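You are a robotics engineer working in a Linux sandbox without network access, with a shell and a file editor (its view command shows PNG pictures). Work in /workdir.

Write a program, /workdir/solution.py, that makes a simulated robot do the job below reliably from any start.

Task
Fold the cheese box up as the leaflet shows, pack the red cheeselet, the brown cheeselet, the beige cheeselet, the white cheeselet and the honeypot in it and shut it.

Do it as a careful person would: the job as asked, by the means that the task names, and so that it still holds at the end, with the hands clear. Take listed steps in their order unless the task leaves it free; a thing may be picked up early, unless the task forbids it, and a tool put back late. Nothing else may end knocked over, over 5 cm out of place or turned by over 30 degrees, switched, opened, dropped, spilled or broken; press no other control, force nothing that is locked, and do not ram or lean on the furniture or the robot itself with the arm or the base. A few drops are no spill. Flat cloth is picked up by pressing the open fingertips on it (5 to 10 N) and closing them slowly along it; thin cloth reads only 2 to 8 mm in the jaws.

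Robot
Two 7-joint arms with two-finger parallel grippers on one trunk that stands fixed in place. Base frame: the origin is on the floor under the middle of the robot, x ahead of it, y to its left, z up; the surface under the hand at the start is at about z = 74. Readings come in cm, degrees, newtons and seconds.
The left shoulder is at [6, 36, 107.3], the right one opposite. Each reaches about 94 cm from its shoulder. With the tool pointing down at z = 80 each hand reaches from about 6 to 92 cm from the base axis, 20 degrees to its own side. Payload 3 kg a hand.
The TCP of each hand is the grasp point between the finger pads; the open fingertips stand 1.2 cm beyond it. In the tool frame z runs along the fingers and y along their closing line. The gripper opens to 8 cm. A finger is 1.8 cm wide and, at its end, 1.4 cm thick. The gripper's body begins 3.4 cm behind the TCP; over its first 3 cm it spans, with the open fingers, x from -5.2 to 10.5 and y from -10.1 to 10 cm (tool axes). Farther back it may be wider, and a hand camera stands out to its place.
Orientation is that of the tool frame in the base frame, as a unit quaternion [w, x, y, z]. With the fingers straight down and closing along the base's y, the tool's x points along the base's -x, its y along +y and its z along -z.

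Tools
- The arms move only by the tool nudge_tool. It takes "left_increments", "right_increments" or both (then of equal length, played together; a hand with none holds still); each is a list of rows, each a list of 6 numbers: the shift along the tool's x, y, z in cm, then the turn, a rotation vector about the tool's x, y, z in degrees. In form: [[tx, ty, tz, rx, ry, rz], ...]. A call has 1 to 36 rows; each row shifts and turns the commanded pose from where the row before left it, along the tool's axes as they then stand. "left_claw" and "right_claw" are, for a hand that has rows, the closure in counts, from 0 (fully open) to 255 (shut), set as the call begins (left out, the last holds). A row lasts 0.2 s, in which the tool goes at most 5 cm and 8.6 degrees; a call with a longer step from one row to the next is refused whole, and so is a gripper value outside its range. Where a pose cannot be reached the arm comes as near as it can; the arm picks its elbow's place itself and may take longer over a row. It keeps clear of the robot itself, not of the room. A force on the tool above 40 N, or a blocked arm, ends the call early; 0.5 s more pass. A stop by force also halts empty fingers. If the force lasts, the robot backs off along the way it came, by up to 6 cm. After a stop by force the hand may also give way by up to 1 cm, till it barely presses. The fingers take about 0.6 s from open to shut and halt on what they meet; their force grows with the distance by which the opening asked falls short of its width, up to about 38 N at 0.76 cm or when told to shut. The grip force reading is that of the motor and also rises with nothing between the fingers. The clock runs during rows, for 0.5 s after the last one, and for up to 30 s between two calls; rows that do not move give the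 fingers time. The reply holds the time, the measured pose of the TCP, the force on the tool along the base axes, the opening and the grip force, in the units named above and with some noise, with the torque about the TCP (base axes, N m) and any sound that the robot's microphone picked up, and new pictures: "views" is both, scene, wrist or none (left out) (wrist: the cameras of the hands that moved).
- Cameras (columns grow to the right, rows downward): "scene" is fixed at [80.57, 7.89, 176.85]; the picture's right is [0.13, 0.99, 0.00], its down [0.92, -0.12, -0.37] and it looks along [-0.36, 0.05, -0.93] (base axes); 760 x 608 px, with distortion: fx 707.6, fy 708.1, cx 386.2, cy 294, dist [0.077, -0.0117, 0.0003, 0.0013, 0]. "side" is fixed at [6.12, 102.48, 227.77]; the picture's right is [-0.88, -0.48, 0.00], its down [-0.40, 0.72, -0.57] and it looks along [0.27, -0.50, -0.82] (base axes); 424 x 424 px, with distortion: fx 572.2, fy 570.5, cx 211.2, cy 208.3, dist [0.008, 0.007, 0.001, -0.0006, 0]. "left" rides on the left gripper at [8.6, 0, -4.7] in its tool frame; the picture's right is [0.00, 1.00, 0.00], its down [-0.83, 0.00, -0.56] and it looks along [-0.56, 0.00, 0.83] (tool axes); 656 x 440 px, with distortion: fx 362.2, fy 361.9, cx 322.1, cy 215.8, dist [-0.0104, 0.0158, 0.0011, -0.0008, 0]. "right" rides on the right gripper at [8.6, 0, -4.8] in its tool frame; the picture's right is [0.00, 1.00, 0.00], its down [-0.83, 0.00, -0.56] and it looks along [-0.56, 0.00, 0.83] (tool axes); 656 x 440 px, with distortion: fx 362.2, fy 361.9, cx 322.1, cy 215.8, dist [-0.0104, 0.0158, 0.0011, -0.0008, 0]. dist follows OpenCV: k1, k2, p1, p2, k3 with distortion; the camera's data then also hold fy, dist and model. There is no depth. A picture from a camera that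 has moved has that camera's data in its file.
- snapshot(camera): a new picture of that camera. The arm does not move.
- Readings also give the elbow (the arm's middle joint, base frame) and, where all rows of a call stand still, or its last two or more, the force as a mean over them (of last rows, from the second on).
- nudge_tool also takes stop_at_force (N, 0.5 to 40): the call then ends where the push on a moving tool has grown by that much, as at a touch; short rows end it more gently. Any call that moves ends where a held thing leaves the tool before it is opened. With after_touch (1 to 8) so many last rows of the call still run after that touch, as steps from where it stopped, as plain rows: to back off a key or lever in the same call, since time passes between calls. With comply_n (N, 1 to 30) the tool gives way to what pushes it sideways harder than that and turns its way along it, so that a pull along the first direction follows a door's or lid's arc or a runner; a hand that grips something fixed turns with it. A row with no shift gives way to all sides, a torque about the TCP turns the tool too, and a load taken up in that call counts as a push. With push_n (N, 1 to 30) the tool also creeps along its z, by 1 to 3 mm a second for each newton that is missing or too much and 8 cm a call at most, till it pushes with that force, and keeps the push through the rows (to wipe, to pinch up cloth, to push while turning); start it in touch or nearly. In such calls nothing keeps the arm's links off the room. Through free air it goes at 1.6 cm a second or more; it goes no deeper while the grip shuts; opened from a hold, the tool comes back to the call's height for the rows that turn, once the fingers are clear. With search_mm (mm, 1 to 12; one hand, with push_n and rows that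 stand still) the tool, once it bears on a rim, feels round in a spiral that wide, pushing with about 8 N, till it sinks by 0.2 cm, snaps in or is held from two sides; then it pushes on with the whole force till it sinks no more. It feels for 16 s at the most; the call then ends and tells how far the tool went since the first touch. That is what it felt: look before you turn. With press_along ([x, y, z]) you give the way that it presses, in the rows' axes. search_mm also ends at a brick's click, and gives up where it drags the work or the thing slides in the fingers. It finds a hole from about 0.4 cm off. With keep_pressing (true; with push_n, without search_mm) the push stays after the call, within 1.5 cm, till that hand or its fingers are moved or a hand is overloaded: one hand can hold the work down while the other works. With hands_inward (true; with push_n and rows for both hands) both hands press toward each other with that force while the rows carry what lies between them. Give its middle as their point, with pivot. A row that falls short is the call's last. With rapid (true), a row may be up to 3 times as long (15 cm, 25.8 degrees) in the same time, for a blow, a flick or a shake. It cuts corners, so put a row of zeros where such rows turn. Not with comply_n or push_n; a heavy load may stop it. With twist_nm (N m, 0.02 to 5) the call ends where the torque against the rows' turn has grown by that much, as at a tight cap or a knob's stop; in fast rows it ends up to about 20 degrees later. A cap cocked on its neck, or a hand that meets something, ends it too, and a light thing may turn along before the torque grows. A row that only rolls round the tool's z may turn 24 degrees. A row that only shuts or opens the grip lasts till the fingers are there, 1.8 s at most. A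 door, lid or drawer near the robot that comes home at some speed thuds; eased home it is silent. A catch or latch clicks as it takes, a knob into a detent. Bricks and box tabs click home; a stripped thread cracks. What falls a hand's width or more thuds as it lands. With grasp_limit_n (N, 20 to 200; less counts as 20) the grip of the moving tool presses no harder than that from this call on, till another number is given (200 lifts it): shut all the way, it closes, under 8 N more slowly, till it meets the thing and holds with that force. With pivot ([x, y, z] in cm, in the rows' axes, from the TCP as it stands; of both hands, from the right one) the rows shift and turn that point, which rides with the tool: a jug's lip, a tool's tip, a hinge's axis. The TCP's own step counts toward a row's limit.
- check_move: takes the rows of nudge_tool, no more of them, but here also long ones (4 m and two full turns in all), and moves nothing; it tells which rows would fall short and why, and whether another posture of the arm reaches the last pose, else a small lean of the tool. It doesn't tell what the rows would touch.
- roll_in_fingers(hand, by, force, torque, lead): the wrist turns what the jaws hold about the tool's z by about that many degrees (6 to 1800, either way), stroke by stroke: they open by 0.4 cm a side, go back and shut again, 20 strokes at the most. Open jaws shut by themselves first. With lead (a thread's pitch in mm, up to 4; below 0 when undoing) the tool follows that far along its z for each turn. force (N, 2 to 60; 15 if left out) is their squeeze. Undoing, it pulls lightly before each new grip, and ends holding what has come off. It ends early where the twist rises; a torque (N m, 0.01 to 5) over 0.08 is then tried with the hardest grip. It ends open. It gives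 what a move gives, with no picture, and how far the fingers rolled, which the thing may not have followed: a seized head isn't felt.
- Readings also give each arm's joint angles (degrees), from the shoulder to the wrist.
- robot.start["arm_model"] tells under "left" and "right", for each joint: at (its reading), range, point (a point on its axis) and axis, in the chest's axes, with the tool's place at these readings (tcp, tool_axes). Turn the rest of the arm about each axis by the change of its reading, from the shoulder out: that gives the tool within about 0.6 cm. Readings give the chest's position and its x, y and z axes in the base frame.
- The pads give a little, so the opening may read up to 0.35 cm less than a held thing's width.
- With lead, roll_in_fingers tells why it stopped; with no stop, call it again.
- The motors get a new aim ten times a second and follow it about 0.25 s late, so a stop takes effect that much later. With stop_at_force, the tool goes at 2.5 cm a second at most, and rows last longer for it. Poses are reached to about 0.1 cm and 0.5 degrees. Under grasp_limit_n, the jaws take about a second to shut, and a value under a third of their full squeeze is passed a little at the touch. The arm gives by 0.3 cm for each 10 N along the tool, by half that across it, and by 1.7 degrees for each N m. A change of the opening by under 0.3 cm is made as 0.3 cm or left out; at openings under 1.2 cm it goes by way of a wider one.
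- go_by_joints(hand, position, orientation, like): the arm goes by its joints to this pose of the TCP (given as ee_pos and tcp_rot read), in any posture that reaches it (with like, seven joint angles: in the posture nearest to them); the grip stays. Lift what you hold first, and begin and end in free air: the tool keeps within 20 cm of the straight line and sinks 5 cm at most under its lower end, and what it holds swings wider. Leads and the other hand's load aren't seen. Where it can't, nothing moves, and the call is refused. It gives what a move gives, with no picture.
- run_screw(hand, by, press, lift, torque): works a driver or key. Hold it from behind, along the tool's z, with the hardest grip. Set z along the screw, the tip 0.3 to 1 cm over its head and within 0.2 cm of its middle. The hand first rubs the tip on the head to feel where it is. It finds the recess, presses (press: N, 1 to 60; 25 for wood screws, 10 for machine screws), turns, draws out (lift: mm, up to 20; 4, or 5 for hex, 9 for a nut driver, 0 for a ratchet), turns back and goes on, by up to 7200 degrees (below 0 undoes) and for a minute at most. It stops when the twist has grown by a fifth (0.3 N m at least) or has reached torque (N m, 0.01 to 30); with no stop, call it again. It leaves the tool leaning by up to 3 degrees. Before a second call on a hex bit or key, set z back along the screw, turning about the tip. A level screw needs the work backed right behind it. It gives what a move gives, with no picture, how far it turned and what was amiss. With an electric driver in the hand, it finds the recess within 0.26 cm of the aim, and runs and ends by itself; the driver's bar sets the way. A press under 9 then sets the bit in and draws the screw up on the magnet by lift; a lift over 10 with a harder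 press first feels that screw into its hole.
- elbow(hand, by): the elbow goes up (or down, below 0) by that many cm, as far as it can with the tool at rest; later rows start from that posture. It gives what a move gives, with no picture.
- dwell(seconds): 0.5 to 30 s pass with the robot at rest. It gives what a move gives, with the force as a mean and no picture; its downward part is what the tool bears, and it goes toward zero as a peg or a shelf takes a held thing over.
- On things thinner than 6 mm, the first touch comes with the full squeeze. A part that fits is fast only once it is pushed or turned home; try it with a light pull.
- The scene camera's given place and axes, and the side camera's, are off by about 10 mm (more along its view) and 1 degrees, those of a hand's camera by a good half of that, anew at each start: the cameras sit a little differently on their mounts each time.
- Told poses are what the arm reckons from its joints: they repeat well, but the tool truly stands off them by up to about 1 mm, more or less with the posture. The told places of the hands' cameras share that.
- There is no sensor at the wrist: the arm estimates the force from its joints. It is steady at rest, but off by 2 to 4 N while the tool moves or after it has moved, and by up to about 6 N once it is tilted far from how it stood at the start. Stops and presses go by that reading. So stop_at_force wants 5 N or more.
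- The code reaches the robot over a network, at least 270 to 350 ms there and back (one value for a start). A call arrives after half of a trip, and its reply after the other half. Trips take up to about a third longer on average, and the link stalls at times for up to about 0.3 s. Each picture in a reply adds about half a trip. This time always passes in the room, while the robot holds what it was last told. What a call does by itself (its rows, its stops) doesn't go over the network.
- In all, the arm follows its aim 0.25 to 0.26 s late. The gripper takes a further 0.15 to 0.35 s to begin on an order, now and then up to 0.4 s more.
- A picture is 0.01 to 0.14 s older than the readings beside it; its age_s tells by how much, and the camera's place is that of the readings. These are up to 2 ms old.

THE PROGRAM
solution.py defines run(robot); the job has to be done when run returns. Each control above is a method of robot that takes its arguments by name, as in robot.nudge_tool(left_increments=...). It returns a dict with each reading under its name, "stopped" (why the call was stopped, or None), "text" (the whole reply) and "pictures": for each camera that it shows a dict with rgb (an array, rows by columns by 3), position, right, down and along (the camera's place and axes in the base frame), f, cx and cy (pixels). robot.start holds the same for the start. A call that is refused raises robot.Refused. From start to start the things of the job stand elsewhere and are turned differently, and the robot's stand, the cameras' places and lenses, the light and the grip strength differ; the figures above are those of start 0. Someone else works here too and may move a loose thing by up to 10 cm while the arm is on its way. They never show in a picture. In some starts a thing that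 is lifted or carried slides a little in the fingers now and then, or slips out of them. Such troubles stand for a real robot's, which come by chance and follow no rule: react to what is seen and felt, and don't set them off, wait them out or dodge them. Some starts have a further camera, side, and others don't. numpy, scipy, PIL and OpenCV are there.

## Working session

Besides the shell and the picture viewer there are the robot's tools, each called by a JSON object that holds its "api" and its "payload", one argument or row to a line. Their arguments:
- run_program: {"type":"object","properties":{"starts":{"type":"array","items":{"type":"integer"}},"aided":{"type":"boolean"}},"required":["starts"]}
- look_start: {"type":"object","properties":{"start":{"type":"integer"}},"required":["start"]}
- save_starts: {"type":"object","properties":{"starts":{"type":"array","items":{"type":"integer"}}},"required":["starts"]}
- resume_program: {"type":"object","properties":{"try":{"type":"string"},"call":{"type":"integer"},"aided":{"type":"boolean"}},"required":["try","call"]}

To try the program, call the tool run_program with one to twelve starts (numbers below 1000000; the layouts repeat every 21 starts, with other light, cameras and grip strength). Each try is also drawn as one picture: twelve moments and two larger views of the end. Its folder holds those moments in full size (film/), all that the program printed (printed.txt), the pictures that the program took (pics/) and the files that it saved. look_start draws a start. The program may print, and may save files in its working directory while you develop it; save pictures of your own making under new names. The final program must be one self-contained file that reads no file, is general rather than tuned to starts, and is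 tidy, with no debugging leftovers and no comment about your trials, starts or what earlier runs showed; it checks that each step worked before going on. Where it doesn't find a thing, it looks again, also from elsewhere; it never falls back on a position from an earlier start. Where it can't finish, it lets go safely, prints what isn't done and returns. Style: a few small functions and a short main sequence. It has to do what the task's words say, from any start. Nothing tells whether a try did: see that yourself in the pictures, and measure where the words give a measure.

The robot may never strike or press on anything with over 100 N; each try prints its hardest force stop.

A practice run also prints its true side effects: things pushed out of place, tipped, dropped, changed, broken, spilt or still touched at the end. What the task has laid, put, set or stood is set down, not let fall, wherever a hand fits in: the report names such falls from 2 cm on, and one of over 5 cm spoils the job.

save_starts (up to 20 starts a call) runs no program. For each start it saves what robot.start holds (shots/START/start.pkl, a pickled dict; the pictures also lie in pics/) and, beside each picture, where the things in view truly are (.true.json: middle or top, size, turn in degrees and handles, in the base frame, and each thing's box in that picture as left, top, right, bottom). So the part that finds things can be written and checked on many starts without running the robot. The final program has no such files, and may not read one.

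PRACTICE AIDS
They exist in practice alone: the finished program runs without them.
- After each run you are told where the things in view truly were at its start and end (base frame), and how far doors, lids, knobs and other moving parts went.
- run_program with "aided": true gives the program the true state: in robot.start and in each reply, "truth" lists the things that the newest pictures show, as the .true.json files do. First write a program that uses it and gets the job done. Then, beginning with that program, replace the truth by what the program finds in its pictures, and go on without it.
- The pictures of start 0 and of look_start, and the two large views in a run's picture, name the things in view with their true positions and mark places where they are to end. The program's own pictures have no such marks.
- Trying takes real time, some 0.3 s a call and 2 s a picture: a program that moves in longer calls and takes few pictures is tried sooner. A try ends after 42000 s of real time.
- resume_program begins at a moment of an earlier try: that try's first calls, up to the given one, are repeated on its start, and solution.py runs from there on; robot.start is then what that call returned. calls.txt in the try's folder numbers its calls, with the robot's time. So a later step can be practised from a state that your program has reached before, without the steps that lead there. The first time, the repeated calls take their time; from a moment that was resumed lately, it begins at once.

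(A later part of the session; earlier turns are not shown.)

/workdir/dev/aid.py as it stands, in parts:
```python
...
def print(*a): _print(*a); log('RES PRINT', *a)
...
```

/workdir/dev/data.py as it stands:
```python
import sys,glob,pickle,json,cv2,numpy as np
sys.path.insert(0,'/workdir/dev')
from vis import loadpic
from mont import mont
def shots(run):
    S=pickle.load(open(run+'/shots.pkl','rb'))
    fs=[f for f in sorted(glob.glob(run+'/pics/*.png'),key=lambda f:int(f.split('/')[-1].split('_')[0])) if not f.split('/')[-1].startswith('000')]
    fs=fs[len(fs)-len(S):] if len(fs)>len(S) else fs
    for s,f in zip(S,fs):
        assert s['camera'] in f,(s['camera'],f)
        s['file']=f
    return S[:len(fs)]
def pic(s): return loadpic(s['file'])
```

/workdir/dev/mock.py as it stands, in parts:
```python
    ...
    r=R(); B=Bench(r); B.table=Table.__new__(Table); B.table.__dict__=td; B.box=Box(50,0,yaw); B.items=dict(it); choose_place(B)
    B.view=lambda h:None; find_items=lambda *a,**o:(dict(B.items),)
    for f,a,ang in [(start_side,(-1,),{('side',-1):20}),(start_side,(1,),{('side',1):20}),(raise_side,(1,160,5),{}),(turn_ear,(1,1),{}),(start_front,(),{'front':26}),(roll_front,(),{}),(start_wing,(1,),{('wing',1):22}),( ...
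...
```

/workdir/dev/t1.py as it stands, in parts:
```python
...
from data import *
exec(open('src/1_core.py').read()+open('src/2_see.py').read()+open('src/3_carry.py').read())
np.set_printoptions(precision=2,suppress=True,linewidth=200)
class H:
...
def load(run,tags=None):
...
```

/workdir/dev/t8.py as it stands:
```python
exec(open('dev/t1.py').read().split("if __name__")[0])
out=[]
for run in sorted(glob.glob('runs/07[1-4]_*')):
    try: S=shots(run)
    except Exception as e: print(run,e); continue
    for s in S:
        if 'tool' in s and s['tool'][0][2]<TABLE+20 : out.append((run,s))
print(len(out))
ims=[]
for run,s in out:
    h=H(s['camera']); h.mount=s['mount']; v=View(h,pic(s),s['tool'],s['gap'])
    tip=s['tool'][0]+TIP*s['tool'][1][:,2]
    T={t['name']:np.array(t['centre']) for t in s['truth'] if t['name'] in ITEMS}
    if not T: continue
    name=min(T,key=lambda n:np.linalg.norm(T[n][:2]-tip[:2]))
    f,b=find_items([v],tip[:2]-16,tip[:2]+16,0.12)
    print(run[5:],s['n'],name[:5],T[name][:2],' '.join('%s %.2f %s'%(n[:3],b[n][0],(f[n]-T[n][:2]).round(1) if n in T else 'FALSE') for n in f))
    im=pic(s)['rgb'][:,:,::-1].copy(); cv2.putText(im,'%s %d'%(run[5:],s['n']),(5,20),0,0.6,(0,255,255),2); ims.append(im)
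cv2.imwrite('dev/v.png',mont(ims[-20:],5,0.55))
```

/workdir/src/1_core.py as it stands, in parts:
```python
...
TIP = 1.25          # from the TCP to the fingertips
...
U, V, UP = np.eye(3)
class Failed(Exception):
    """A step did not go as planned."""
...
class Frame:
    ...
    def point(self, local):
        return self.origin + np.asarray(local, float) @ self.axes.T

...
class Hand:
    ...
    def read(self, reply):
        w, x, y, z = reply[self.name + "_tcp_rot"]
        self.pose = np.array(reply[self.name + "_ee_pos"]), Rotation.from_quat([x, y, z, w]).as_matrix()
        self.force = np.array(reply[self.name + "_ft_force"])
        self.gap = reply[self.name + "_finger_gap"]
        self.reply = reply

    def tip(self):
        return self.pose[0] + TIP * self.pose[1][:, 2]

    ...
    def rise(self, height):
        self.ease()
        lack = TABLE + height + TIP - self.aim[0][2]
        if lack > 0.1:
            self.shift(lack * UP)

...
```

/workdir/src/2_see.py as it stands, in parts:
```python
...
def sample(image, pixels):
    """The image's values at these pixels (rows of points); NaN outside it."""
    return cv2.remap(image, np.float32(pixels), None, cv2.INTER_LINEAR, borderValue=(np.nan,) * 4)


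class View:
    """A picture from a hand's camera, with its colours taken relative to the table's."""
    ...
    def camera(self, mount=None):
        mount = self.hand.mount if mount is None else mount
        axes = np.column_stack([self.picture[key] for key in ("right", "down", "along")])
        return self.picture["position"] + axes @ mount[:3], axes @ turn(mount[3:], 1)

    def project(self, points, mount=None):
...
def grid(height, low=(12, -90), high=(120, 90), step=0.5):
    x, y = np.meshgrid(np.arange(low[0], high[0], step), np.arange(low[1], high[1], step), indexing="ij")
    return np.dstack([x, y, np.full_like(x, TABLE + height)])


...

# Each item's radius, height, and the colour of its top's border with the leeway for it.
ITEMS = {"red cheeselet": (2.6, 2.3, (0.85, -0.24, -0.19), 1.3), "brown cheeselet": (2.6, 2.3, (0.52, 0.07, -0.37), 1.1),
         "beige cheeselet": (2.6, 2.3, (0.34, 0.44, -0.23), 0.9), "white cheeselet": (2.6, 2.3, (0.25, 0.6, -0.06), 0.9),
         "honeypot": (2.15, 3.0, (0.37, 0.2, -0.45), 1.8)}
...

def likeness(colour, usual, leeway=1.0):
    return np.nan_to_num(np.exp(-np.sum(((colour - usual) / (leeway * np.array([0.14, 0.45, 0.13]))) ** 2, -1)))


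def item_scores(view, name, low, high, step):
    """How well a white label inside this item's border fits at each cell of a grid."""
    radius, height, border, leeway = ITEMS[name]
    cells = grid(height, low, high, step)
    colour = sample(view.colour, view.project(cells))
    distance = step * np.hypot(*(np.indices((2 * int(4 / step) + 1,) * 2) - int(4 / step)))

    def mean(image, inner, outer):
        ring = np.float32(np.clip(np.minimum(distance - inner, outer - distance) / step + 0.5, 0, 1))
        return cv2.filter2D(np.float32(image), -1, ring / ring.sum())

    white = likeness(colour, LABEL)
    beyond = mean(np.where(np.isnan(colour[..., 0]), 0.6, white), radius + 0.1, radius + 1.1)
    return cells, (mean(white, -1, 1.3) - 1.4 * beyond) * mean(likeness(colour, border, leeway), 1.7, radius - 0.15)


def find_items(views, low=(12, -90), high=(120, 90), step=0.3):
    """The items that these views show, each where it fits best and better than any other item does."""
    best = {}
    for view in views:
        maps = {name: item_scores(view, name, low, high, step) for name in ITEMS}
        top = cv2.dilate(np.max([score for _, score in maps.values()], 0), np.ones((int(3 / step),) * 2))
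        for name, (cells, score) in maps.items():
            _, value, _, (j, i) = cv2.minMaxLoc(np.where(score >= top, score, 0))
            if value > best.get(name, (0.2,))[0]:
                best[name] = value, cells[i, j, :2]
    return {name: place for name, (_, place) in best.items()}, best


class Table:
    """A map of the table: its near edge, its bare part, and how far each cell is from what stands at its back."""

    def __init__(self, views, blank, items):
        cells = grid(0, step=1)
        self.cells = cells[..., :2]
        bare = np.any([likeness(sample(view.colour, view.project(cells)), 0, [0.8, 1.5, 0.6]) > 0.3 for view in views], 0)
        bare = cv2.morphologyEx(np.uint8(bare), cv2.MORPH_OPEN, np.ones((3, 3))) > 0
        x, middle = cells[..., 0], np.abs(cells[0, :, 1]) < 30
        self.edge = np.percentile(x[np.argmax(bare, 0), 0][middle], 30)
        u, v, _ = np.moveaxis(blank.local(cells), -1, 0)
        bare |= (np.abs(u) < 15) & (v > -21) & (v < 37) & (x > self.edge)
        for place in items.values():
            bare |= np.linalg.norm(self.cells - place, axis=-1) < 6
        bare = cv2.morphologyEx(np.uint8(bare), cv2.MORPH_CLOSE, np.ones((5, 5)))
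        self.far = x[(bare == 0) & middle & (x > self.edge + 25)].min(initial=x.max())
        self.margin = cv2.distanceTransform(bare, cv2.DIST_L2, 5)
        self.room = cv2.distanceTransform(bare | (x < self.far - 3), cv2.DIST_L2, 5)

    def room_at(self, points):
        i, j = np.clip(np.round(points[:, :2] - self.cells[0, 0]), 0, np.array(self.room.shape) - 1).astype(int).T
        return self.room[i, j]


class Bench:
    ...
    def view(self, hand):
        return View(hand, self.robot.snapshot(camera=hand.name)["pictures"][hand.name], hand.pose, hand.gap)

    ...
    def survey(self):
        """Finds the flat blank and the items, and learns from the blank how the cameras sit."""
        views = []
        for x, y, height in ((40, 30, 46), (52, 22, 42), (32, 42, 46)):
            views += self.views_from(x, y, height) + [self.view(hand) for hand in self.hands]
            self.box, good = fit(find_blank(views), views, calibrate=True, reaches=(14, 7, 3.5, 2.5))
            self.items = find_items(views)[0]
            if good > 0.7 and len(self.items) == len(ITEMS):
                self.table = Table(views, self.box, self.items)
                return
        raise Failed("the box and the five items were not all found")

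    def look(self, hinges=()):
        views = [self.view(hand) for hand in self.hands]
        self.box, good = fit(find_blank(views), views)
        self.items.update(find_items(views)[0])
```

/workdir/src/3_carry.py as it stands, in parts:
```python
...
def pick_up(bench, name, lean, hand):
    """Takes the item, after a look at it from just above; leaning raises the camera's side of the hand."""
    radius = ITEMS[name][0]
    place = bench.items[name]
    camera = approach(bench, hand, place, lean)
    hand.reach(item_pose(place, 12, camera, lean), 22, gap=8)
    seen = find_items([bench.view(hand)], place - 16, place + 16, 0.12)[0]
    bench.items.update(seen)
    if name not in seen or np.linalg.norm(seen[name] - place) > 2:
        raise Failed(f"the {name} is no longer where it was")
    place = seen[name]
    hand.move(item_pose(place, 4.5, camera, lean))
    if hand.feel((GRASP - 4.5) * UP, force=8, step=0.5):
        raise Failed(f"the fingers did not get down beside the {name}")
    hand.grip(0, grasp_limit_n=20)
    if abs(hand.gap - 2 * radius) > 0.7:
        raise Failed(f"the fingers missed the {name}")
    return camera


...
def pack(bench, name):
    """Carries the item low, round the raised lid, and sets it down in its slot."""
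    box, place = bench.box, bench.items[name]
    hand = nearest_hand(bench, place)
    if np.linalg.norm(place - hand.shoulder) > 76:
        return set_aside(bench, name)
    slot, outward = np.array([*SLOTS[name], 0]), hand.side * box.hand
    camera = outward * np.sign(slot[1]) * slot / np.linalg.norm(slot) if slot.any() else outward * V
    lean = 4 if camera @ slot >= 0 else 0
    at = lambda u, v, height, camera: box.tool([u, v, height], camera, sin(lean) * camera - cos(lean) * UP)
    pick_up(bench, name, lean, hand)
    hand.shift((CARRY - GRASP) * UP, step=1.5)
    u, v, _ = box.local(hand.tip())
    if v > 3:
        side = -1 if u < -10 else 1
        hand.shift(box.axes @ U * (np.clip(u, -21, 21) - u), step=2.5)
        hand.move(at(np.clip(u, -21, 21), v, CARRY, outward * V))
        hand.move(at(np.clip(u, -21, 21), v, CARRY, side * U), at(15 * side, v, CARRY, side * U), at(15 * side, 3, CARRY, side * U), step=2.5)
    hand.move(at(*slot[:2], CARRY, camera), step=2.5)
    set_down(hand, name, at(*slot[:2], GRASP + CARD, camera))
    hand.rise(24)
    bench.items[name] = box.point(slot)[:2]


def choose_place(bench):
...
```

View /workdir/dev/v.png

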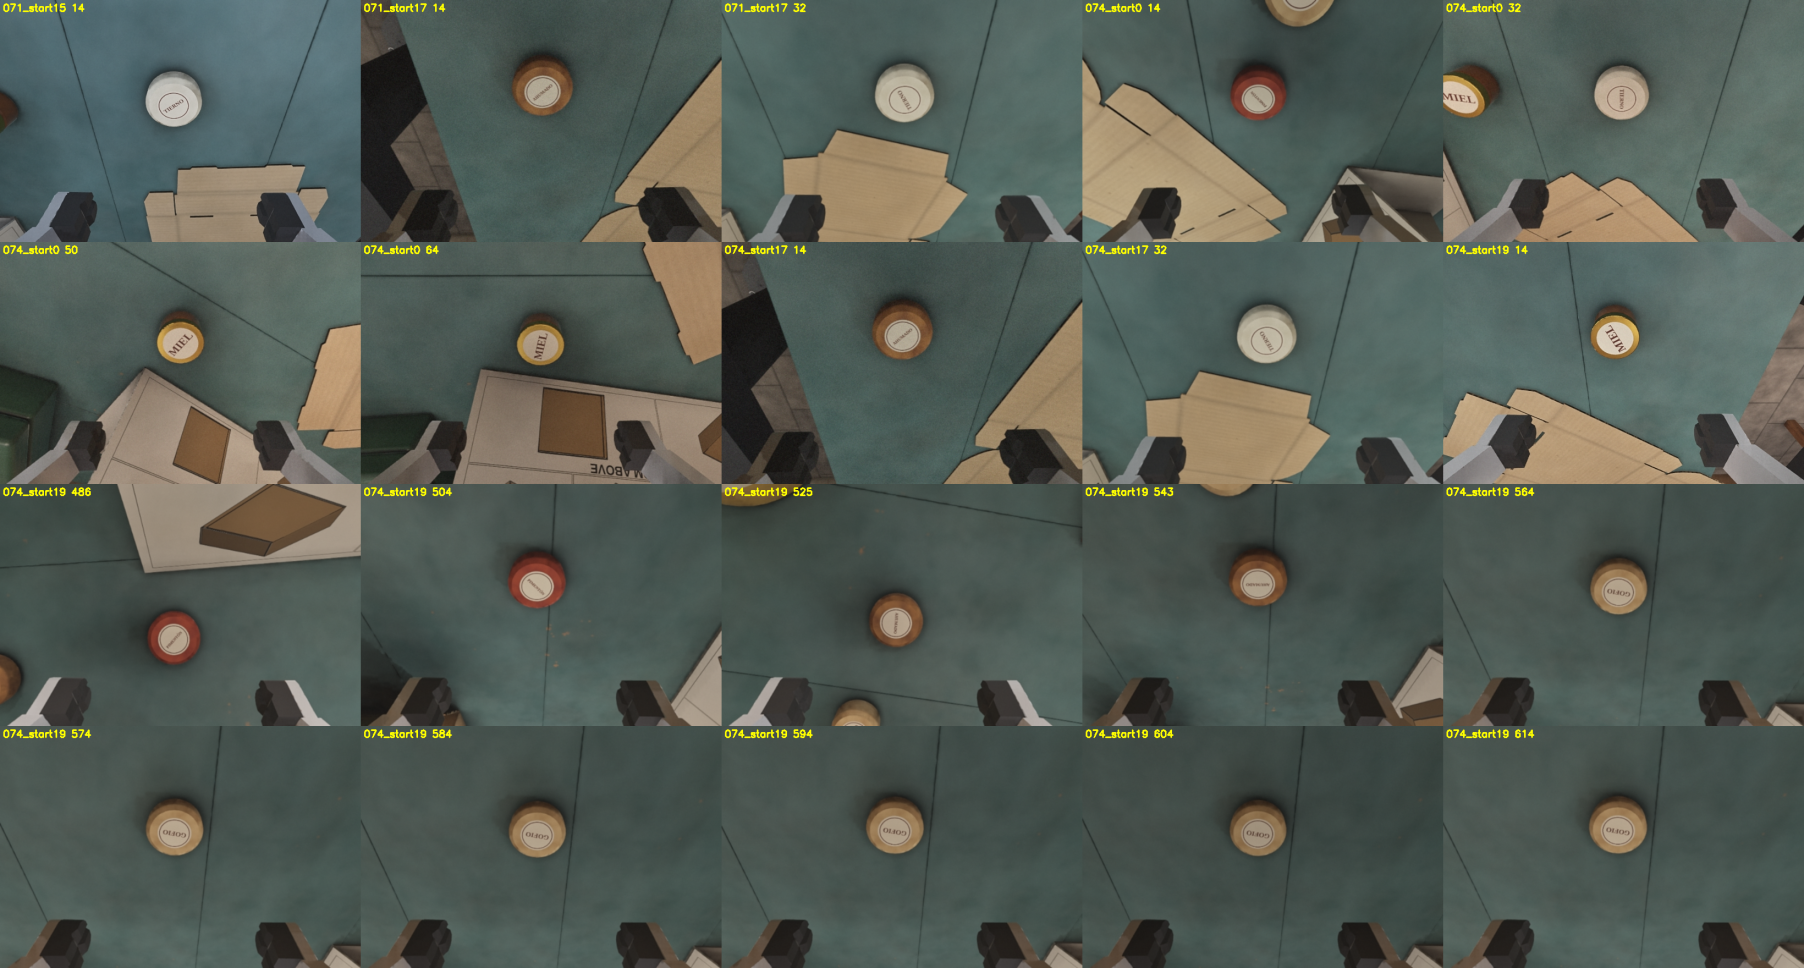

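```bash
cd /workdir; dev/l 074_start0 48 57 150; cat > dev/t9.py <<'E'
exec(open('dev/t1.py').read().split("if __name__")[0])
import os
ALL=[]
for run in sorted(glob.glob('runs/06[6-9]_*')+glob.glob('runs/07[0-4]_*')):
    try: S=shots(run)
    except Exception as e: continue
    last={}
    for s in S:
        if not s.get('truth') or s['tag']=='TR': continue
        h=H(s['camera']); h.mount=s.get('mount',np.zeros(6))
        if 'tool' not in s: continue
        key=(s['camera'],tuple(s['tool'][0].round()),tuple(np.round([t['centre'][0] for t in s['truth'] if t['name'] in ITEMS])))
        if key in last: continue
        last[key]=1
        ALL.append((run,s))
print(len(ALL))
pickle.dump(ALL,open('dev/items.pkl','wb'))
prof={n:[] for n in ITEMS}; crops={n:[] for n in ITEMS}
for run,s in ALL:
    h=H(s['camera']); h.mount=s['mount']; v=View(h,pic(s),s['tool'],s['gap'])
    for t in s['truth']:
        if t['name'] not in ITEMS: continue
        c=np.array(t['centre'][:2]); hh=ITEMS[t['name']][1]
        cells=grid(hh,c-4,c+4.01,0.1); px=v.project(cells)
        col=sample(v.colour,px)
        if np.isnan(col[15:-15,15:-15]).any(): continue
        crops[t['name']].append(cv2.resize(cv2.remap(v.picture['rgb'][:,:,::-1].copy(),np.float32(px),None,cv2.INTER_LINEAR),(80,80)))
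N=20
rows=[]
for n in ITEMS:
    c=crops[n]; print(n,len(c)); idx=np.linspace(0,len(c)-1,2*N).astype(int)
    rows+=[np.hstack([c[i] for i in idx[:N]]),np.hstack([c[i] for i in idx[N:]])]
cv2.imwrite('dev/v.png',np.vstack(rows))
E
python3 dev/t9.py
```

```text
#49 t93 R 11 [-9.69 -34.53 11.98] err [0.07 -0. -0.02] r0.2 F [2.3 -1.2 0.] g7.99/0 oF [2.3 -0.2 1.] 
#51 t95 R 2 [-9.68 -34.63 4.57] err [0.04 -0.03 0.07] r0.2 F [1.8 -0.1 0.7] g7.99/0 oF [2.2 0.4 1.1] 
#52 t98 R 8 [-9.66 -34.63 1.] err [0.07 -0.03 0.] r0.2 F [1.9 -1.6 3.1] g7.99/0 oF [2.1 0.5 0.8] 
#53 t102 R 1 [-9.66 -34.62 0.99] err [0.06 -0.02 -0.01] r0.2 F [2. -1.7 3.1] g0.00/22 oF [2.1 0.6 0.8] 
#54 t104 R 1 [-9.66 -34.62 0.99] err [0.06 -0.02 -0.01] r0.2 F [1.9 -1.7 3.] g1.49/0 oF [2.1 0.6 0.8] 
#55 t106 R 6 [-9.68 -34.63 6.01] err [0.05 -0.02 0.01] r0.2 F [2.3 -2.8 0.5] g1.49/0 oF [2.2 0.6 0.9] 
#56 t107 L 2 [12.58 15.44 29.99] err [-0.01 0.01 -0.01] r0.2 F [2.1 0.7 0.9] g7.99/0 oF [2.2 -2.7 0.7] 
93
red cheeselet 38
brown cheeselet 29
beige cheeselet 18
white cheeselet 48
honeypot 35
```

View /workdir/dev/v.png

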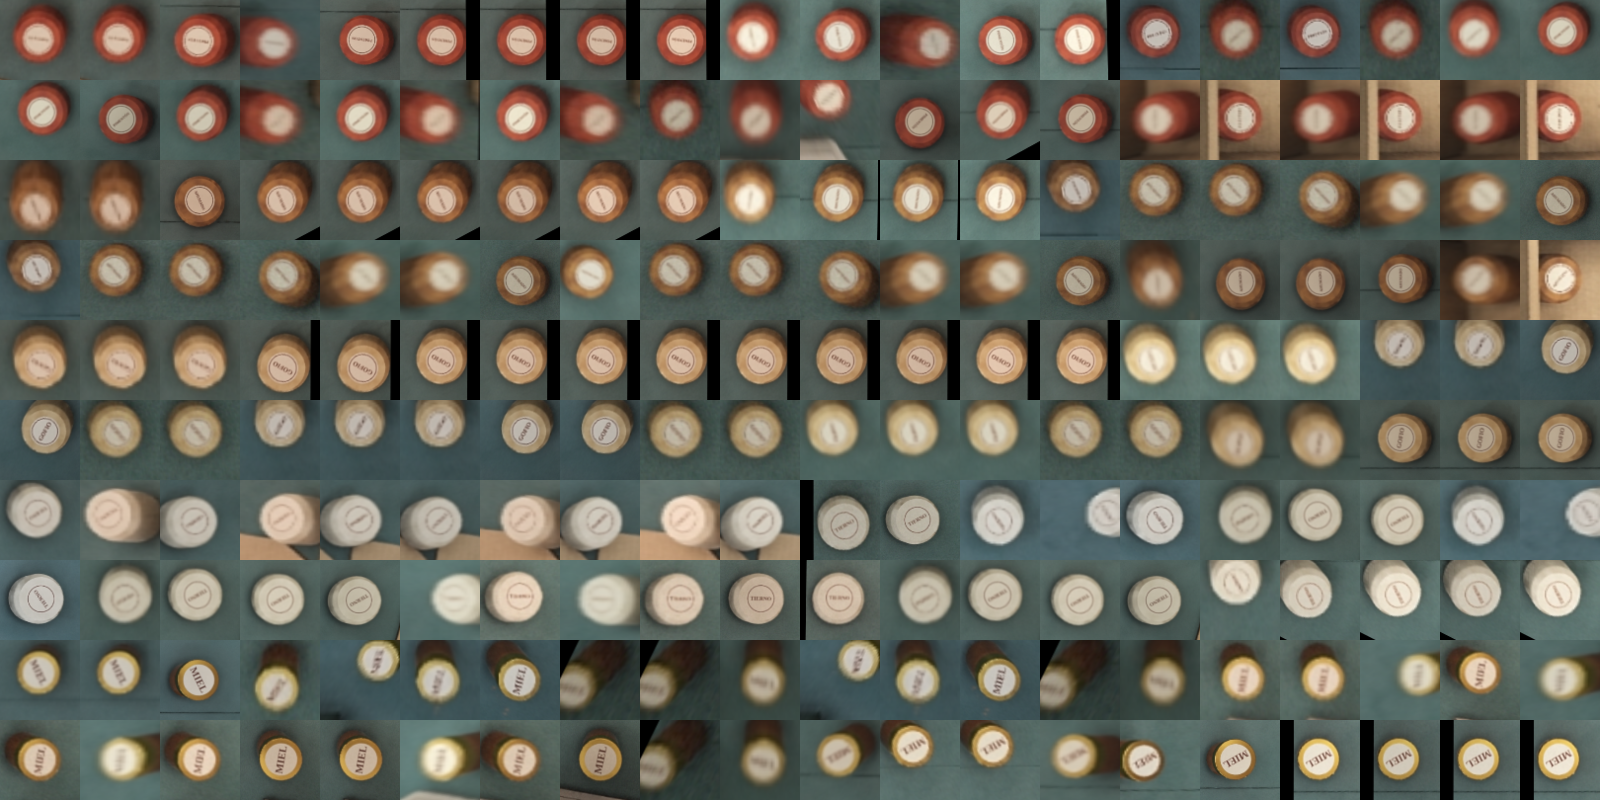

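```bash
cd /workdir; nproc; cat > dev/t10.py <<'E'
exec(open('dev/t1.py').read().split("if __name__")[0])
ALL=pickle.load(open('dev/items.pkl','rb'))
R={n:[] for n in ITEMS}
step=0.1
dist=step*np.hypot(*(np.indices((81,81))-40))
def mean(image,a,b):
    ring=np.float32((dist>=a)&(dist<b)); return cv2.filter2D(np.float32(image),-1,ring/ring.sum())
rings=[(0,0.9),(0.9,1.4),(1.55,1.8),(1.8,2.1),(2.2,2.5),(2.8,3.4)]
for run,s in ALL:
    h=H(s['camera']); h.mount=s['mount']; v=View(h,pic(s),s['tool'],s['gap'])
    for t in s['truth']:
        if t['name'] not in ITEMS: continue
        c=np.array(t['centre'][:2]); hh=ITEMS[t['name']][1]
        cells=grid(hh,c-7,c+7.01,0.1); col=sample(v.colour,v.project(cells))
        bad=np.isnan(col[...,0]); col=np.nan_to_num(col)
        lum=col[...,1]-0.8*np.abs(col[...,0]-0.26)
        r=2.2 if 'white' in t['name'] or 'beige' in t['name'] else 1.9 if 'honey' in t['name'] else 1.5
        sc=mean(lum,0,r)-mean(lum,r,r+0.6); sc[:45]=sc[-45:]=sc[:,:45]=sc[:,-45:]=-9
        i,j=np.unravel_index(sc.argmax(),sc.shape)
        if mean(bad,0,2.7)[i,j]>0.02: continue
        d=np.linalg.norm(v.camera()[0]-t['centre'])
        R[t['name']].append(np.r_[d,np.concatenate([mean(col,a,b)[i,j] for a,b in rings])])
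for n,r in R.items():
    r=np.array(r)
    for lo,hi in ((0,35),(35,55),(55,200)):
        q=r[(r[:,0]>=lo)&(r[:,0]<hi)]
        if not len(q): continue
        f=q[:,1:].reshape(len(q),-1,3); lab=f[:,1]
        print(n[:5],lo,len(q),'label',lab.mean(0),lab.std(0))
        print('     ',' | '.join('%s~%s'%((f[:,k]-lab).mean(0),(f[:,k]-lab).std(0)) for k in (0,2,3,4)).replace('0.','.').replace('  ',' '))
E
python3 dev/t10.py
```

```text
2
red c 0 8 label [ 0.28  0.55 -0.07] [0.02 0.04 0.01]
      [-.01 .04 . ]~[.  .01 . ] | [ .57 -.82 -.12]~[.02 .04 .02] | [ .63 -.87 -.14]~[.01 .04 .02] | [ .52 -1.05 -.09]~[.08 .05 .03]
red c 35 11 label [ 0.29  0.55 -0.06] [0.01 0.03 0.02]
      [-.03 .05 . ]~[.01 .01 . ] | [ .45 -.67 -.11]~[.04 .04 .01] | [ .59 -.84 -.15]~[.03 .03 .01] | [ .46 -.93 -.12]~[.06 .09 .03]
red c 55 19 label [ 0.34  0.51 -0.08] [0.02 0.11 0.01]
      [-.06 .09 .01]~[.01 .02 . ] | [ .3 -.51 -.07]~[.07 .09 .01] | [ .43 -.74 -.1 ]~[.08 .07 .02] | [ .39 -.92 -.08]~[.08 .11 .03]
brown 0 6 label [ 0.28  0.56 -0.08] [0.02 0.03 0.01]
      [-.01 .03 . ]~[. . .] | [ .27 -.57 -.28]~[.01 .01 .02] | [ .29 -.58 -.32]~[.01 .01 .02] | [ .22 -.79 -.23]~[.02 .02 .02]
brown 35 13 label [ 0.28  0.59 -0.07] [0.02 0.06 0.02]
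      [-.02 .03 .01]~[.  .01 . ] | [ .2 -.42 -.23]~[.02 .03 .04] | [ .26 -.52 -.32]~[.01 .03 .02] | [ .21 -.72 -.27]~[.04 .05 .03]
brown 55 10 label [ 0.31  0.58 -0.09] [0.02 0.03 0.02]
      [-.03 .06 .03]~[.  .01 . ] | [ .14 -.34 -.15]~[.03 .05 .04] | [ .19 -.49 -.22]~[.03 .04 .04] | [ .15 -.68 -.2 ]~[.04 .08 .03]
beige 0 2 label [ 0.28  0.57 -0.09] [0. 0. 0.]
      [-. . .]~[. . .] | [ .09 -.14 -.18]~[. . .] | [ .1 -.15 -.2 ]~[. . .] | [ .05 -.47 -.15]~[.01 .01 . ]
beige 35 7 label [ 0.3   0.51 -0.1 ] [0.   0.02 0.01]
      [-.01 .01 .01]~[. . .] | [ .06 -.1 -.16]~[.  .  .01] | [ .06 -.11 -.18]~[.  .  .01] | [ .  -.44 -.14]~[.02 .03 .01]
beige 55 9 label [ 0.3   0.6  -0.11] [0.01 0.03 0.02]
      [-.02 .02 .04]~[.  .02 .01] | [ .03 -.08 -.08]~[.01 .01 .01] | [ .03 -.16 -.11]~[.01 .02 .01] | [-.02 -.41 -.09]~[.01 .03 .01]
white 0 6 label [ 0.28  0.52 -0.07] [0.01 0.03 0.01]
      [ . . -.]~[.  .02 . ] | [-.01 .02 -. ]~[.01 .04 . ] | [-.02 -.02 -. ]~[.  .09 . ] | [-.08 -.37 .01]~[.01 .08 .02]
white 35 24 label [ 0.26  0.58 -0.06] [0.01 0.05 0.01]
      [. . .]~[.  .03 . ] | [-.01 -.02 -. ]~[.01 .05 . ] | [-.01 -.07 -. ]~[.01 .07 .01] | [-.07 -.35 . ]~[.01 .05 .01]
white 55 18 label [ 0.26  0.65 -0.06] [0.01 0.03 0.01]
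      [ .01 -.01 . ]~[.  .01 . ] | [-.01 -.02 -. ]~[.01 .03 .01] | [-.03 -.08 . ]~[.01 .06 .01] | [-.07 -.31 . ]~[.02 .05 .01]
honey 0 8 label [ 0.26  0.56 -0.07] [0.02 0.04 0.02]
      [ .03 -.11 . ]~[.01 .01 .01] | [ .09 -.11 -.36]~[.02 .05 .03] | [ .12 -.43 -.48]~[.01 .15 .03] | [-.11 -.89 -.05]~[.03 .04 .05]
honey 35 8 label [ 0.28  0.53 -0.11] [0.01 0.05 0.01]
      [ .  -.05 .04]~[.  .02 .01] | [ .07 -.18 -.24]~[.01 .05 .02] | [ .09 -.53 -.36]~[.01 .07 .03] | [-.03 -.88 -.14]~[.03 .02 .03]
honey 55 16 label [ 0.29  0.6  -0.12] [0.02 0.07 0.02]
      [ .  -.03 .05]~[.01 .03 .01] | [ .03 -.16 -.16]~[.01 .02 .03] | [ .04 -.4 -.24]~[.02 .06 .05] | [-.04 -.77 -.16]~[.04 .09 .02]
```

```bash
cd /workdir; python3 - <<'E'
s=open('src/2_see.py').read()
a=s.index("# Each item's radius, height"); b=s.index("def likeness")
s=s[:a]+'''# Each item's radius and height, and the colours of the rings just inside and outside 2.15 from the middle of its top.
ITEMS = {"red cheeselet": (2.6, 2.3, (0.83, -0.22, -0.19), (0.76, -0.42, -0.17)),
         "brown cheeselet": (2.6, 2.3, (0.52, 0.05, -0.35), (0.49, -0.17, -0.32)),
         "beige cheeselet": (2.6, 2.3, (0.35, 0.43, -0.25), (0.31, 0.12, -0.22)),
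         "white cheeselet": (2.6, 2.3, (0.25, 0.56, -0.06), (0.2, 0.24, -0.06)),
         "honeypot": (2.15, 3.0, (0.36, 0.22, -0.45), (0.21, -0.27, -0.19))}
LABEL = (0.28, 0.58, -0.07)


'''+s[b:]
s=s.replace("radius, height, border, leeway = ITEMS[name]","radius, height, border, flank = ITEMS[name]")
s=s.replace("""    return cells, (mean(white, -1, 1.3) - 1.4 * beyond) * mean(likeness(colour, border, leeway), 1.7, radius - 0.15)
""","""    label = mean(white, -1, 1.3) - 1.4 * beyond
    around = likeness(mean(np.nan_to_num(colour), 2.2, 2.5), flank, 1.1)
    return cells, label * mean(likeness(colour, border, 1.3), 1.7, 2.1) * around
""")
open('src/2_see.py','w').write(s)
E
cat > dev/t11.py <<'E'
exec(open('dev/t1.py').read().split("if __name__")[0])
ALL=pickle.load(open('dev/items.pkl','rb'))
M={}; FP=[]; ER={n:[] for n in ITEMS}
for run,s in ALL:
    h=H(s['camera']); h.mount=s['mount']; v=View(h,pic(s),s['tool'],s['gap'])
    T={t['name']:np.array(t['centre']) for t in s['truth'] if t['name'] in ITEMS}
    maps={n:item_scores(v,n,(12,-90),(120,90),0.3) for n in ITEMS}
    cells=maps['honeypot'][0][...,:2]; free=np.ones(cells.shape[:2],bool)
    for t,c in T.items():
        near=np.linalg.norm(cells-c[:2],axis=-1)<3.5; free&=~near
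        px=v.project(c+[0,0,1.2])
        if not(25<px[0]<630 and 25<px[1]<415) or np.isnan(v.warmth[int(px[1]),int(px[0])]): continue
        d=np.linalg.norm(v.camera()[0]-c)
        M.setdefault((t,int(d>35)+int(d>55)),[]).append([maps[n][1][near].max() for n in ITEMS])
        if d<35: ER[t].append(cells[near][maps[t][1][near].argmax()]-c[:2])
    for n in ITEMS:
        k=np.where(free,maps[n][1],0); FP.append((k.max(),n,run[5:],s['n'],cells.reshape(-1,2)[k.argmax()]))
for k in sorted(M):
    m=np.array(M[k]); i=list(ITEMS).index(k[0]); o=np.delete(m,i,1).max(1)
    print(k,len(m),'own',np.sort(m[:,i])[[0,len(m)//4,len(m)//2,-1]],'other max %.2f'%o.max(),'worst ratio %.2f'%(o/m[:,i]).max())
for f in sorted(FP,key=lambda f:-f[0])[:14]: print('%.2f'%f[0],*f[1:])
for n in ER: print(n,np.abs(ER[n]).max(0))
E
python3 dev/t11.py
```

```text
('beige cheeselet', 0) 2 own [0.74 0.74 0.76 0.76] other max 0.21 worst ratio 0.28
('beige cheeselet', 1) 7 own [0.62 0.66 0.67 0.74] other max 0.19 worst ratio 0.26
('beige cheeselet', 2) 9 own [0.68 0.76 0.77 0.82] other max 0.31 worst ratio 0.37
('brown cheeselet', 0) 6 own [0.5  0.5  0.59 0.67] other max 0.12 worst ratio 0.22
('brown cheeselet', 1) 13 own [0.58 0.6  0.62 0.66] other max 0.28 worst ratio 0.47
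('brown cheeselet', 2) 11 own [0.02 0.44 0.55 0.69] other max 0.43 worst ratio 2.79
('honeypot', 0) 10 own [0.07 0.09 0.17 0.22] other max 0.13 worst ratio 1.11
('honeypot', 1) 8 own [0.25 0.27 0.38 0.52] other max 0.18 worst ratio 0.52
('honeypot', 2) 16 own [0.15 0.19 0.2  0.48] other max 0.38 worst ratio 2.24
('red cheeselet', 0) 9 own [0.39 0.44 0.46 0.55] other max 0.10 worst ratio 0.20
('red cheeselet', 1) 11 own [0.35 0.35 0.58 0.6 ] other max 0.08 worst ratio 0.19
('red cheeselet', 2) 14 own [0.3  0.47 0.51 0.7 ] other max 0.08 worst ratio 0.22
('white cheeselet', 0) 6 own [0.73 0.74 0.82 0.88] other max 0.08 worst ratio 0.11
('white cheeselet', 1) 24 own [0.55 0.69 0.75 0.85] other max 0.10 worst ratio 0.16
('white cheeselet', 2) 18 own [0.48 0.57 0.7  0.75] other max 0.15 worst ratio 0.25
0.62 white cheeselet 070_start15 11 [ 60.6 -20.4]
0.60 white cheeselet 071_start15 11 [ 60.6 -20.4]
0.40 white cheeselet 074_start19 6 [ 78.3 -20.4]
0.36 white cheeselet 074_start0 11 [ 49.2 -16.2]
0.29 white cheeselet 074_start0 61 [74.4  4.5]
0.28 white cheeselet 074_start0 29 [74.1  5.1]
0.28 white cheeselet 074_start0 47 [74.1  5.1]
0.27 white cheeselet 068_start1 30 [97.5 13.5]
0.27 white cheeselet 071_start15 5 [84.6  4.2]
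0.27 white cheeselet 074_start19 486 [101.1  14.1]
0.27 white cheeselet 068_start1 52 [ 48.3 -14.7]
0.26 white cheeselet 070_start15 5 [84.3  4.2]
0.24 white cheeselet 074_start19 5 [98.7 23.4]
0.24 white cheeselet 073_start17 162 [85.8 14.1]
red cheeselet [0.3 0.4]
brown cheeselet [0.4 0.4]
beige cheeselet [0.3 0. ]
white cheeselet [0.3 0.3]
honeypot [0.3 0.3]
```

```bash
cd /workdir; python3 - <<'E'
s=open('src/2_see.py').read()
a=s.index("# Each item's radius and height"); b=s.index("def find_items")
s=s[:a]+'''# Each item's radius and height, and the colours of two rings round its label, taken relative to the label's.
ITEMS = {"red cheeselet": (2.6, 2.3, (0.52, -0.77, -0.12), (0.46, -0.95, -0.1)),
         "brown cheeselet": (2.6, 2.3, (0.23, -0.5, -0.27), (0.2, -0.73, -0.24)),
         "beige cheeselet": (2.6, 2.3, (0.06, -0.13, -0.15), (0.01, -0.44, -0.12)),
         "white cheeselet": (2.6, 2.3, (-0.01, -0.03, 0), (-0.07, -0.34, 0)),
         "honeypot": (2.15, 3.0, (0.07, -0.28, -0.32), (-0.06, -0.82, -0.12))}
WHITE = (0.28, 0.58, -0.07)


def likeness(colour, usual, leeway=1.0):
    return np.nan_to_num(np.exp(-np.sum(((colour - usual) / (leeway * np.array([0.14, 0.45, 0.13]))) ** 2, -1)))


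def item_scores(view, name, low, high, step):
    """How well this item's white label and the rings round it fit at each cell of a grid."""
    radius, height, border, flank = ITEMS[name]
    cells = grid(height, low, high, step)
    colour, foot = (sample(view.colour, view.project(cells - drop * UP)) for drop in (0, height))
    distance = step * np.hypot(*(np.indices((2 * int(4 / step) + 1,) * 2) - int(4 / step)))

    def mean(image, inner, outer):
        ring = np.float32(np.clip(np.minimum(distance - inner, outer - distance) / step + 0.5, 0, 1))
        return cv2.filter2D(np.nan_to_num(np.float32(image)), -1, ring / ring.sum())

    white, label = likeness(colour, WHITE), mean(colour, -1, 1.4)
    beyond = np.where(np.isnan(colour[..., 0]), 0.35, np.minimum(white, likeness(np.where(np.isnan(foot), colour, foot), WHITE)))
    alone = mean(white, -1, 1.4) - 3 * mean(beyond, radius + 0.3, radius + 1.3)
    return cells, (alone * mean(colour[..., 0] > 0.12, 1.6, 2) ** 2 * likeness(mean(colour, 1.6, 2.1) - label, border, [1.4, 0.8, 1.5])
                   * likeness(mean(colour, 2.2, 2.5) - label, flank, [1.3, 0.7, 1.2]))


'''+s[b:]
open('src/2_see.py','w').write(s)
E
python3 dev/t11.py
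```

```text
('beige cheeselet', 0) 2 own [0.78 0.78 0.78 0.78] other max 0.38 worst ratio 0.49
('beige cheeselet', 1) 7 own [0.61 0.63 0.63 0.78] other max 0.42 worst ratio 0.64
('beige cheeselet', 2) 9 own [0.69 0.81 0.82 0.85] other max 0.55 worst ratio 0.65
('brown cheeselet', 0) 6 own [0.59 0.63 0.72 0.74] other max 0.27 worst ratio 0.37
('brown cheeselet', 1) 13 own [0.66 0.81 0.81 0.83] other max 0.47 worst ratio 0.58
('brown cheeselet', 2) 11 own [0.   0.39 0.48 0.8 ] other max 0.46 worst ratio 41.50
('honeypot', 0) 10 own [0.15 0.38 0.45 0.69] other max 0.34 worst ratio 0.54
('honeypot', 1) 8 own [0.42 0.6  0.61 0.82] other max 0.31 worst ratio 0.48
('honeypot', 2) 16 own [0.28 0.36 0.4  0.7 ] other max 0.60 worst ratio 2.14
('red cheeselet', 0) 9 own [0.47 0.52 0.54 0.68] other max 0.17 worst ratio 0.33
('red cheeselet', 1) 11 own [0.43 0.45 0.71 0.81] other max 0.29 worst ratio 0.67
('red cheeselet', 2) 14 own [0.15 0.42 0.57 0.81] other max 0.28 worst ratio 1.92
('white cheeselet', 0) 6 own [0.77 0.83 0.87 0.9 ] other max 0.20 worst ratio 0.22
('white cheeselet', 1) 24 own [0.78 0.84 0.86 0.92] other max 0.28 worst ratio 0.33
('white cheeselet', 2) 18 own [0.73 0.75 0.89 0.94] other max 0.31 worst ratio 0.36
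0.82 white cheeselet 070_start15 11 [ 59.7 -20.4]
0.82 white cheeselet 071_start15 11 [ 60.6 -20.4]
0.47 white cheeselet 071_start15 5 [86.7 32.4]
0.46 white cheeselet 070_start15 5 [86.7 32.1]
0.45 white cheeselet 074_start19 5 [98.4 22.8]
0.43 white cheeselet 074_start0 61 [74.4  4.5]
0.42 white cheeselet 068_start1 5 [96.   7.2]
0.42 white cheeselet 068_start1 52 [ 48.6 -14.7]
0.40 white cheeselet 074_start0 29 [74.4  4.8]
0.39 white cheeselet 074_start0 5 [75.3 12. ]
0.39 white cheeselet 074_start0 47 [74.7  4.8]
0.37 white cheeselet 074_start0 11 [ 49.8 -15.6]
0.35 beige cheeselet 074_start0 29 [75.   5.1]
0.34 beige cheeselet 074_start0 47 [75.   5.1]
red cheeselet [0.3 0.5]
brown cheeselet [0.4 0.4]
beige cheeselet [0.3 0. ]
white cheeselet [0.3 0.9]
honeypot [0.4 0.5]
```

```bash
cd /workdir; python3 - <<'E'
s=open('src/2_see.py').read()
a=s.index("def find_items"); b=s.index("class Table")
s=s[:a]+'''def find_items(views, names, middle=(66, 0), reach=(54, 90), step=0.3, least=0.2):
    """Where these items show in a part of the table. The best match takes its place first."""
    low, high = np.subtract(middle, reach), np.add(middle, reach)
    cells, found = grid(0, low, high, step)[..., :2], {}
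    scores = {name: np.max([item_scores(view, name, low, high, step) for view in views], 0) for name in names}
    while scores:
        name = max(scores, key=lambda name: scores[name].max())
        score = scores.pop(name)
        if score.max() > least:
            found[name] = cells.reshape(-1, 2)[score.argmax()]
            for rest in scores.values():
                rest[np.linalg.norm(cells - found[name], axis=-1) < 4] = 0
    return found


def centred(view, name, place):
    """The middle of an item's outline against the table."""
    radius, height = ITEMS[name][:2]
    for _ in range(3):
        cells = grid(height / 2, place - 4, place + 4.05, 0.1)
        inside = np.linalg.norm(cells[..., :2] - place, axis=-1) < radius + 0.8
        place = cells[inside & (sample(view.colour, view.project(cells))[..., 0] > 0.12)][:, :2].mean(0)
    return place


'''+s[b:]
s=s.replace("    return cells, (alone * mean(colour[..., 0] > 0.12, 1.6, 2) ** 2 * likeness(mean(colour, 1.6, 2.1) - label, border, [1.4, 0.8, 1.5])\n                   * likeness","    return (alone * mean(colour[..., 0] > 0.12, 1.6, 2) ** 2 * likeness(mean(colour, 1.6, 2.1) - label, border, [1.4, 0.8, 1.5])\n            * likeness")
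s=s.replace("self.items = find_items(views)[0]","self.items = find_items(views, ITEMS)").replace("self.items.update(find_items(views)[0])","self.items.update(find_items(views, ITEMS))")
open('src/2_see.py','w').write(s)
s=open('dev/t8.py').read()
s=s.replace("glob.glob('runs/07[1-4]_*')","glob.glob('runs/07[1-9]_*')+glob.glob('runs/068*')")
s=s.replace("f,b=find_items([v],tip[:2]-16,tip[:2]+16,0.12)","f=find_items([v],ITEMS,tip[:2],16,0.15)")
s=s.replace("(n[:3],b[n][0],(f[n]-T[n][:2]).round(1) if n in T else 'FALSE')","(n[:3],item_scores(v,n,f[n]-4,f[n]+4,0.15).max(),((f[n]-T[n][:2]).round(1),(centred(v,n,f[n])-T[n][:2]).round(2)) if n in T else 'FALSE')").replace("for n in f))","for n in f).replace('array',''))")
open('dev/t8.py','w').write(s)
E
python3 dev/t8.py
```

```text
runs/075_start15 [Errno 2] No such file or directory: 'runs/075_start15/shots.pkl'
25
068_start1 14 red c [57.3 19.3] red 0.77 (([0.2, 0.5]), ([-0.13,  0.23]))
068_start1 30 brown [94.  27.3] bro 0.67 (([ 0.3, -0.2]), ([0.02, 0.08])) whi 0.10 (([50.1, 22.3]), ([51.  , 22.75]))
068_start1 52 honey [ 49.9 -37.5] hon 0.47 (([ 0.3, -0.3]), ([0.01, 0.26]))
068_start2 14 red c [62.2 25.7] red 0.72 (([-0.1,  0.3]), ([ 0.05, -0.07]))
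068_start2 30 white [ 62.5 -36.9] whi 0.89 (([ 0.4, -0.7]), ([ 0.01, -0.07]))
071_start15 14 white [ 60.9 -23.9] whi 0.84 (([-0.5,  0.2]), ([-0.11,  0.27]))
071_start17 14 brown [39.3 17. ] bro 0.76 (([0.2, 0.1]), ([ 0.09, -0.29]))
071_start17 32 white [ 55.8 -32.1] whi 0.90 (([ 0.5, -0.5]), ([0.01, 0.08]))
074_start0 14 red c [65.5 31.3] red 0.67 (([-0.3,  0.3]), ([-0.08, -0.05]))
074_start0 32 white [ 49.5 -19.8] whi 0.81 (([-0.2,  0.5]), ([-0.13,  0.24])) bei 0.06 (([ -3.9, -59.5]), ([ -4.05, -59.88]))
074_start0 50 honey [ 64.  -20.4] hon 0.70 (([-0.2, -0.2]), ([0.27, 0.32]))
074_start0 64 honey [ 65.4 -14.8] hon 0.64 (([-0.4,  0.1]), ([0.37, 0.06]))
074_start17 14 brown [39.3 17. ] bro 0.76 (([0.3, 0.1]), ([ 0.1 , -0.31]))
074_start17 32 white [ 55.8 -32.1] whi 0.91 (([ 0.3, -0.7]), ([0.01, 0.06]))
074_start19 14 honey [55.3 -3.1] hon 0.43 (([ 0.2, -0.6]), ([-0.04, -0.03]))
074_start19 486 red c [92.7 29.7] red 0.65 (([ 0.3, -0.2]), ([0.05, 0.03])) bei 0.17 (([ 25.1, -37.7]), ([ 26.08, -37.41]))
074_start19 504 red c [78.6 29.9] red 0.65 (([-0.2,  0.5]), ([-0.17, -0.09]))
074_start19 525 brown [89.3 48.8] bro 0.77 (([ 0.4, -0.1]), ([0.03, 0.06]))
074_start19 543 brown [78.6 41.9] bro 0.64 (([-0. ,  0.2]), ([-0.2 , -0.06]))
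074_start19 564 beige [76.5 51.3] bei 0.76 (([-0.3, -0. ]), ([-0.21, -0.09]))
074_start19 574 beige [76.5 51.3] bei 0.76 (([-0.3, -0. ]), ([-0.21, -0.06]))
074_start19 584 beige [76.5 51.3] bei 0.76 (([0. , 0.1]), ([-0.21, -0.06]))
074_start19 594 beige [76.5 51.3] bei 0.77 (([0.1, 0.1]), ([-0.2 , -0.06]))
074_start19 604 beige [76.5 51.3] bei 0.75 (([-0.3, -0. ]), ([-0.22, -0.05]))
074_start19 614 beige [76.5 51.3] bei 0.77 (([-0.3,  0. ]), ([-0.22, -0.05]))
```

```bash
cd /workdir; cat > dev/t12.py <<'E'
exec(open('dev/t8.py').read().split("ims=[]")[0])
for frac in (0.5,0.55,0.6,0.65):
  for thr in (0.12,):
    src=open('src/2_see.py').read(); a=src.index('def centred'); b=src.index('class Table')
    exec(src[a:b].replace('height / 2','height*%f'%frac).replace('0.12',str(thr)))
    E=[]
    for run,s in out[:20]:
        h=H(s['camera']); h.mount=s['mount']; v=View(h,pic(s),s['tool'],s['gap'])
        tip=s['tool'][0]+TIP*s['tool'][1][:,2]
        T={t['name']:np.array(t['centre']) for t in s['truth'] if t['name'] in ITEMS}
        name=min(T,key=lambda n:np.linalg.norm(T[n][:2]-tip[:2]))
        e=np.r_[centred(v,name,T[name][:2]+0.3)-T[name][:2],0]@s['tool'][1]
        E.append((name[0],e[0],e[1]))
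    print(frac,thr,' '.join('%s%.2f'%e[:2] for e in E),'| y',np.abs([e[2] for e in E]).max())
E
python3 dev/t12.py
```

```text
runs/075_start15 [Errno 2] No such file or directory: 'runs/075_start15/shots.pkl'
25
0.5 0.12 r0.22 b0.01 h-0.26 r-0.07 w0.07 w-0.27 b-0.29 w-0.08 r-0.05 w-0.24 h-0.43 h-0.43 b-0.31 w-0.06 h0.03 r0.05 r-0.09 b0.03 b-0.05 b-0.09 | y 0.21061630476230916
0.55 0.12 r0.29 b0.02 h-0.19 r-0.01 w0.14 w-0.20 b-0.23 w-0.03 r0.01 w-0.18 h-0.34 h-0.35 b-0.25 w-0.01 h0.12 r0.07 r-0.03 b0.06 b-0.00 b-0.02 | y 0.20724288027172938
0.6 0.12 r0.36 b0.04 h-0.11 r0.06 w0.19 w-0.14 b-0.18 w0.04 r0.07 w-0.12 h-0.26 h-0.26 b-0.19 w0.05 h0.20 r0.09 r0.03 b0.09 b0.06 b0.03 | y 0.20634602232658739
0.65 0.12 r0.43 b0.05 h-0.03 r0.12 w0.26 w-0.07 b-0.13 w0.10 r0.15 w-0.07 h-0.17 h-0.16 b-0.14 w0.12 h0.28 r0.11 r0.10 b0.12 b0.13 b0.09 | y 0.2027683513304934
```

```bash
cd /workdir; python3 - <<'E'
s=open('src/2_see.py').read()
s=s.replace("cells = grid(height / 2, place - 4","cells = grid(0.6 * height, place - 4")
s=s.replace("step=0.3, least=0.2):","step=0.3, least=0.25):")
s=s.replace("""    scores = {name: np.max([item_scores(view, name, low, high, step) for view in views], 0) for name in names}
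""","""    scores = {name: np.max([item_scores(view, name, low, high, step) for view in views], 0).clip(0) for name in ITEMS}
    scores["white cheeselet"] **= 2     # it has to match well, since a corner of paper resembles it
""").replace("def find_items(views, names, middle","def find_items(views, middle").replace("find_items(views, ITEMS)","find_items(views)")
open('src/2_see.py','w').write(s)
s=open('src/3_carry.py').read()
s=s.replace("""    seen = find_items([bench.view(hand)], place - 16, place + 16, 0.12)[0]
    bench.items.update(seen)
    if name not in seen or np.linalg.norm(seen[name] - place) > 2:
        raise Failed(f"the {name} is no longer where it was")
    place = seen[name]
""","""    view = bench.view(hand)
    seen = find_items([view], place, 16, 0.2).get(name)
    if seen is not None:
        bench.items[name] = seen
    if seen is None or np.linalg.norm(seen - place) > 3:
        raise Failed(f"the {name} is no longer where it was")
    place = centred(view, name, seen)
""")
s=s.replace("""    hand.rise(24)
    bench.items[name] = box.point(slot)[:2]
""","""    hand.rise(24)
    bench.view(hand)
    bench.items[name] = box.point(slot)[:2]
""")
open('src/3_carry.py','w').write(s)
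E
sed -i 's/find_items=lambda \*a,\*\*o:(dict(B.items),)/find_items=lambda *a,**o:dict(B.items); centred=lambda v,n,p:p/' dev/mock.py; python3 dev/mock.py; dev/build truth
```

```text
318 487.5999999999827
318 486.9999999999827
```

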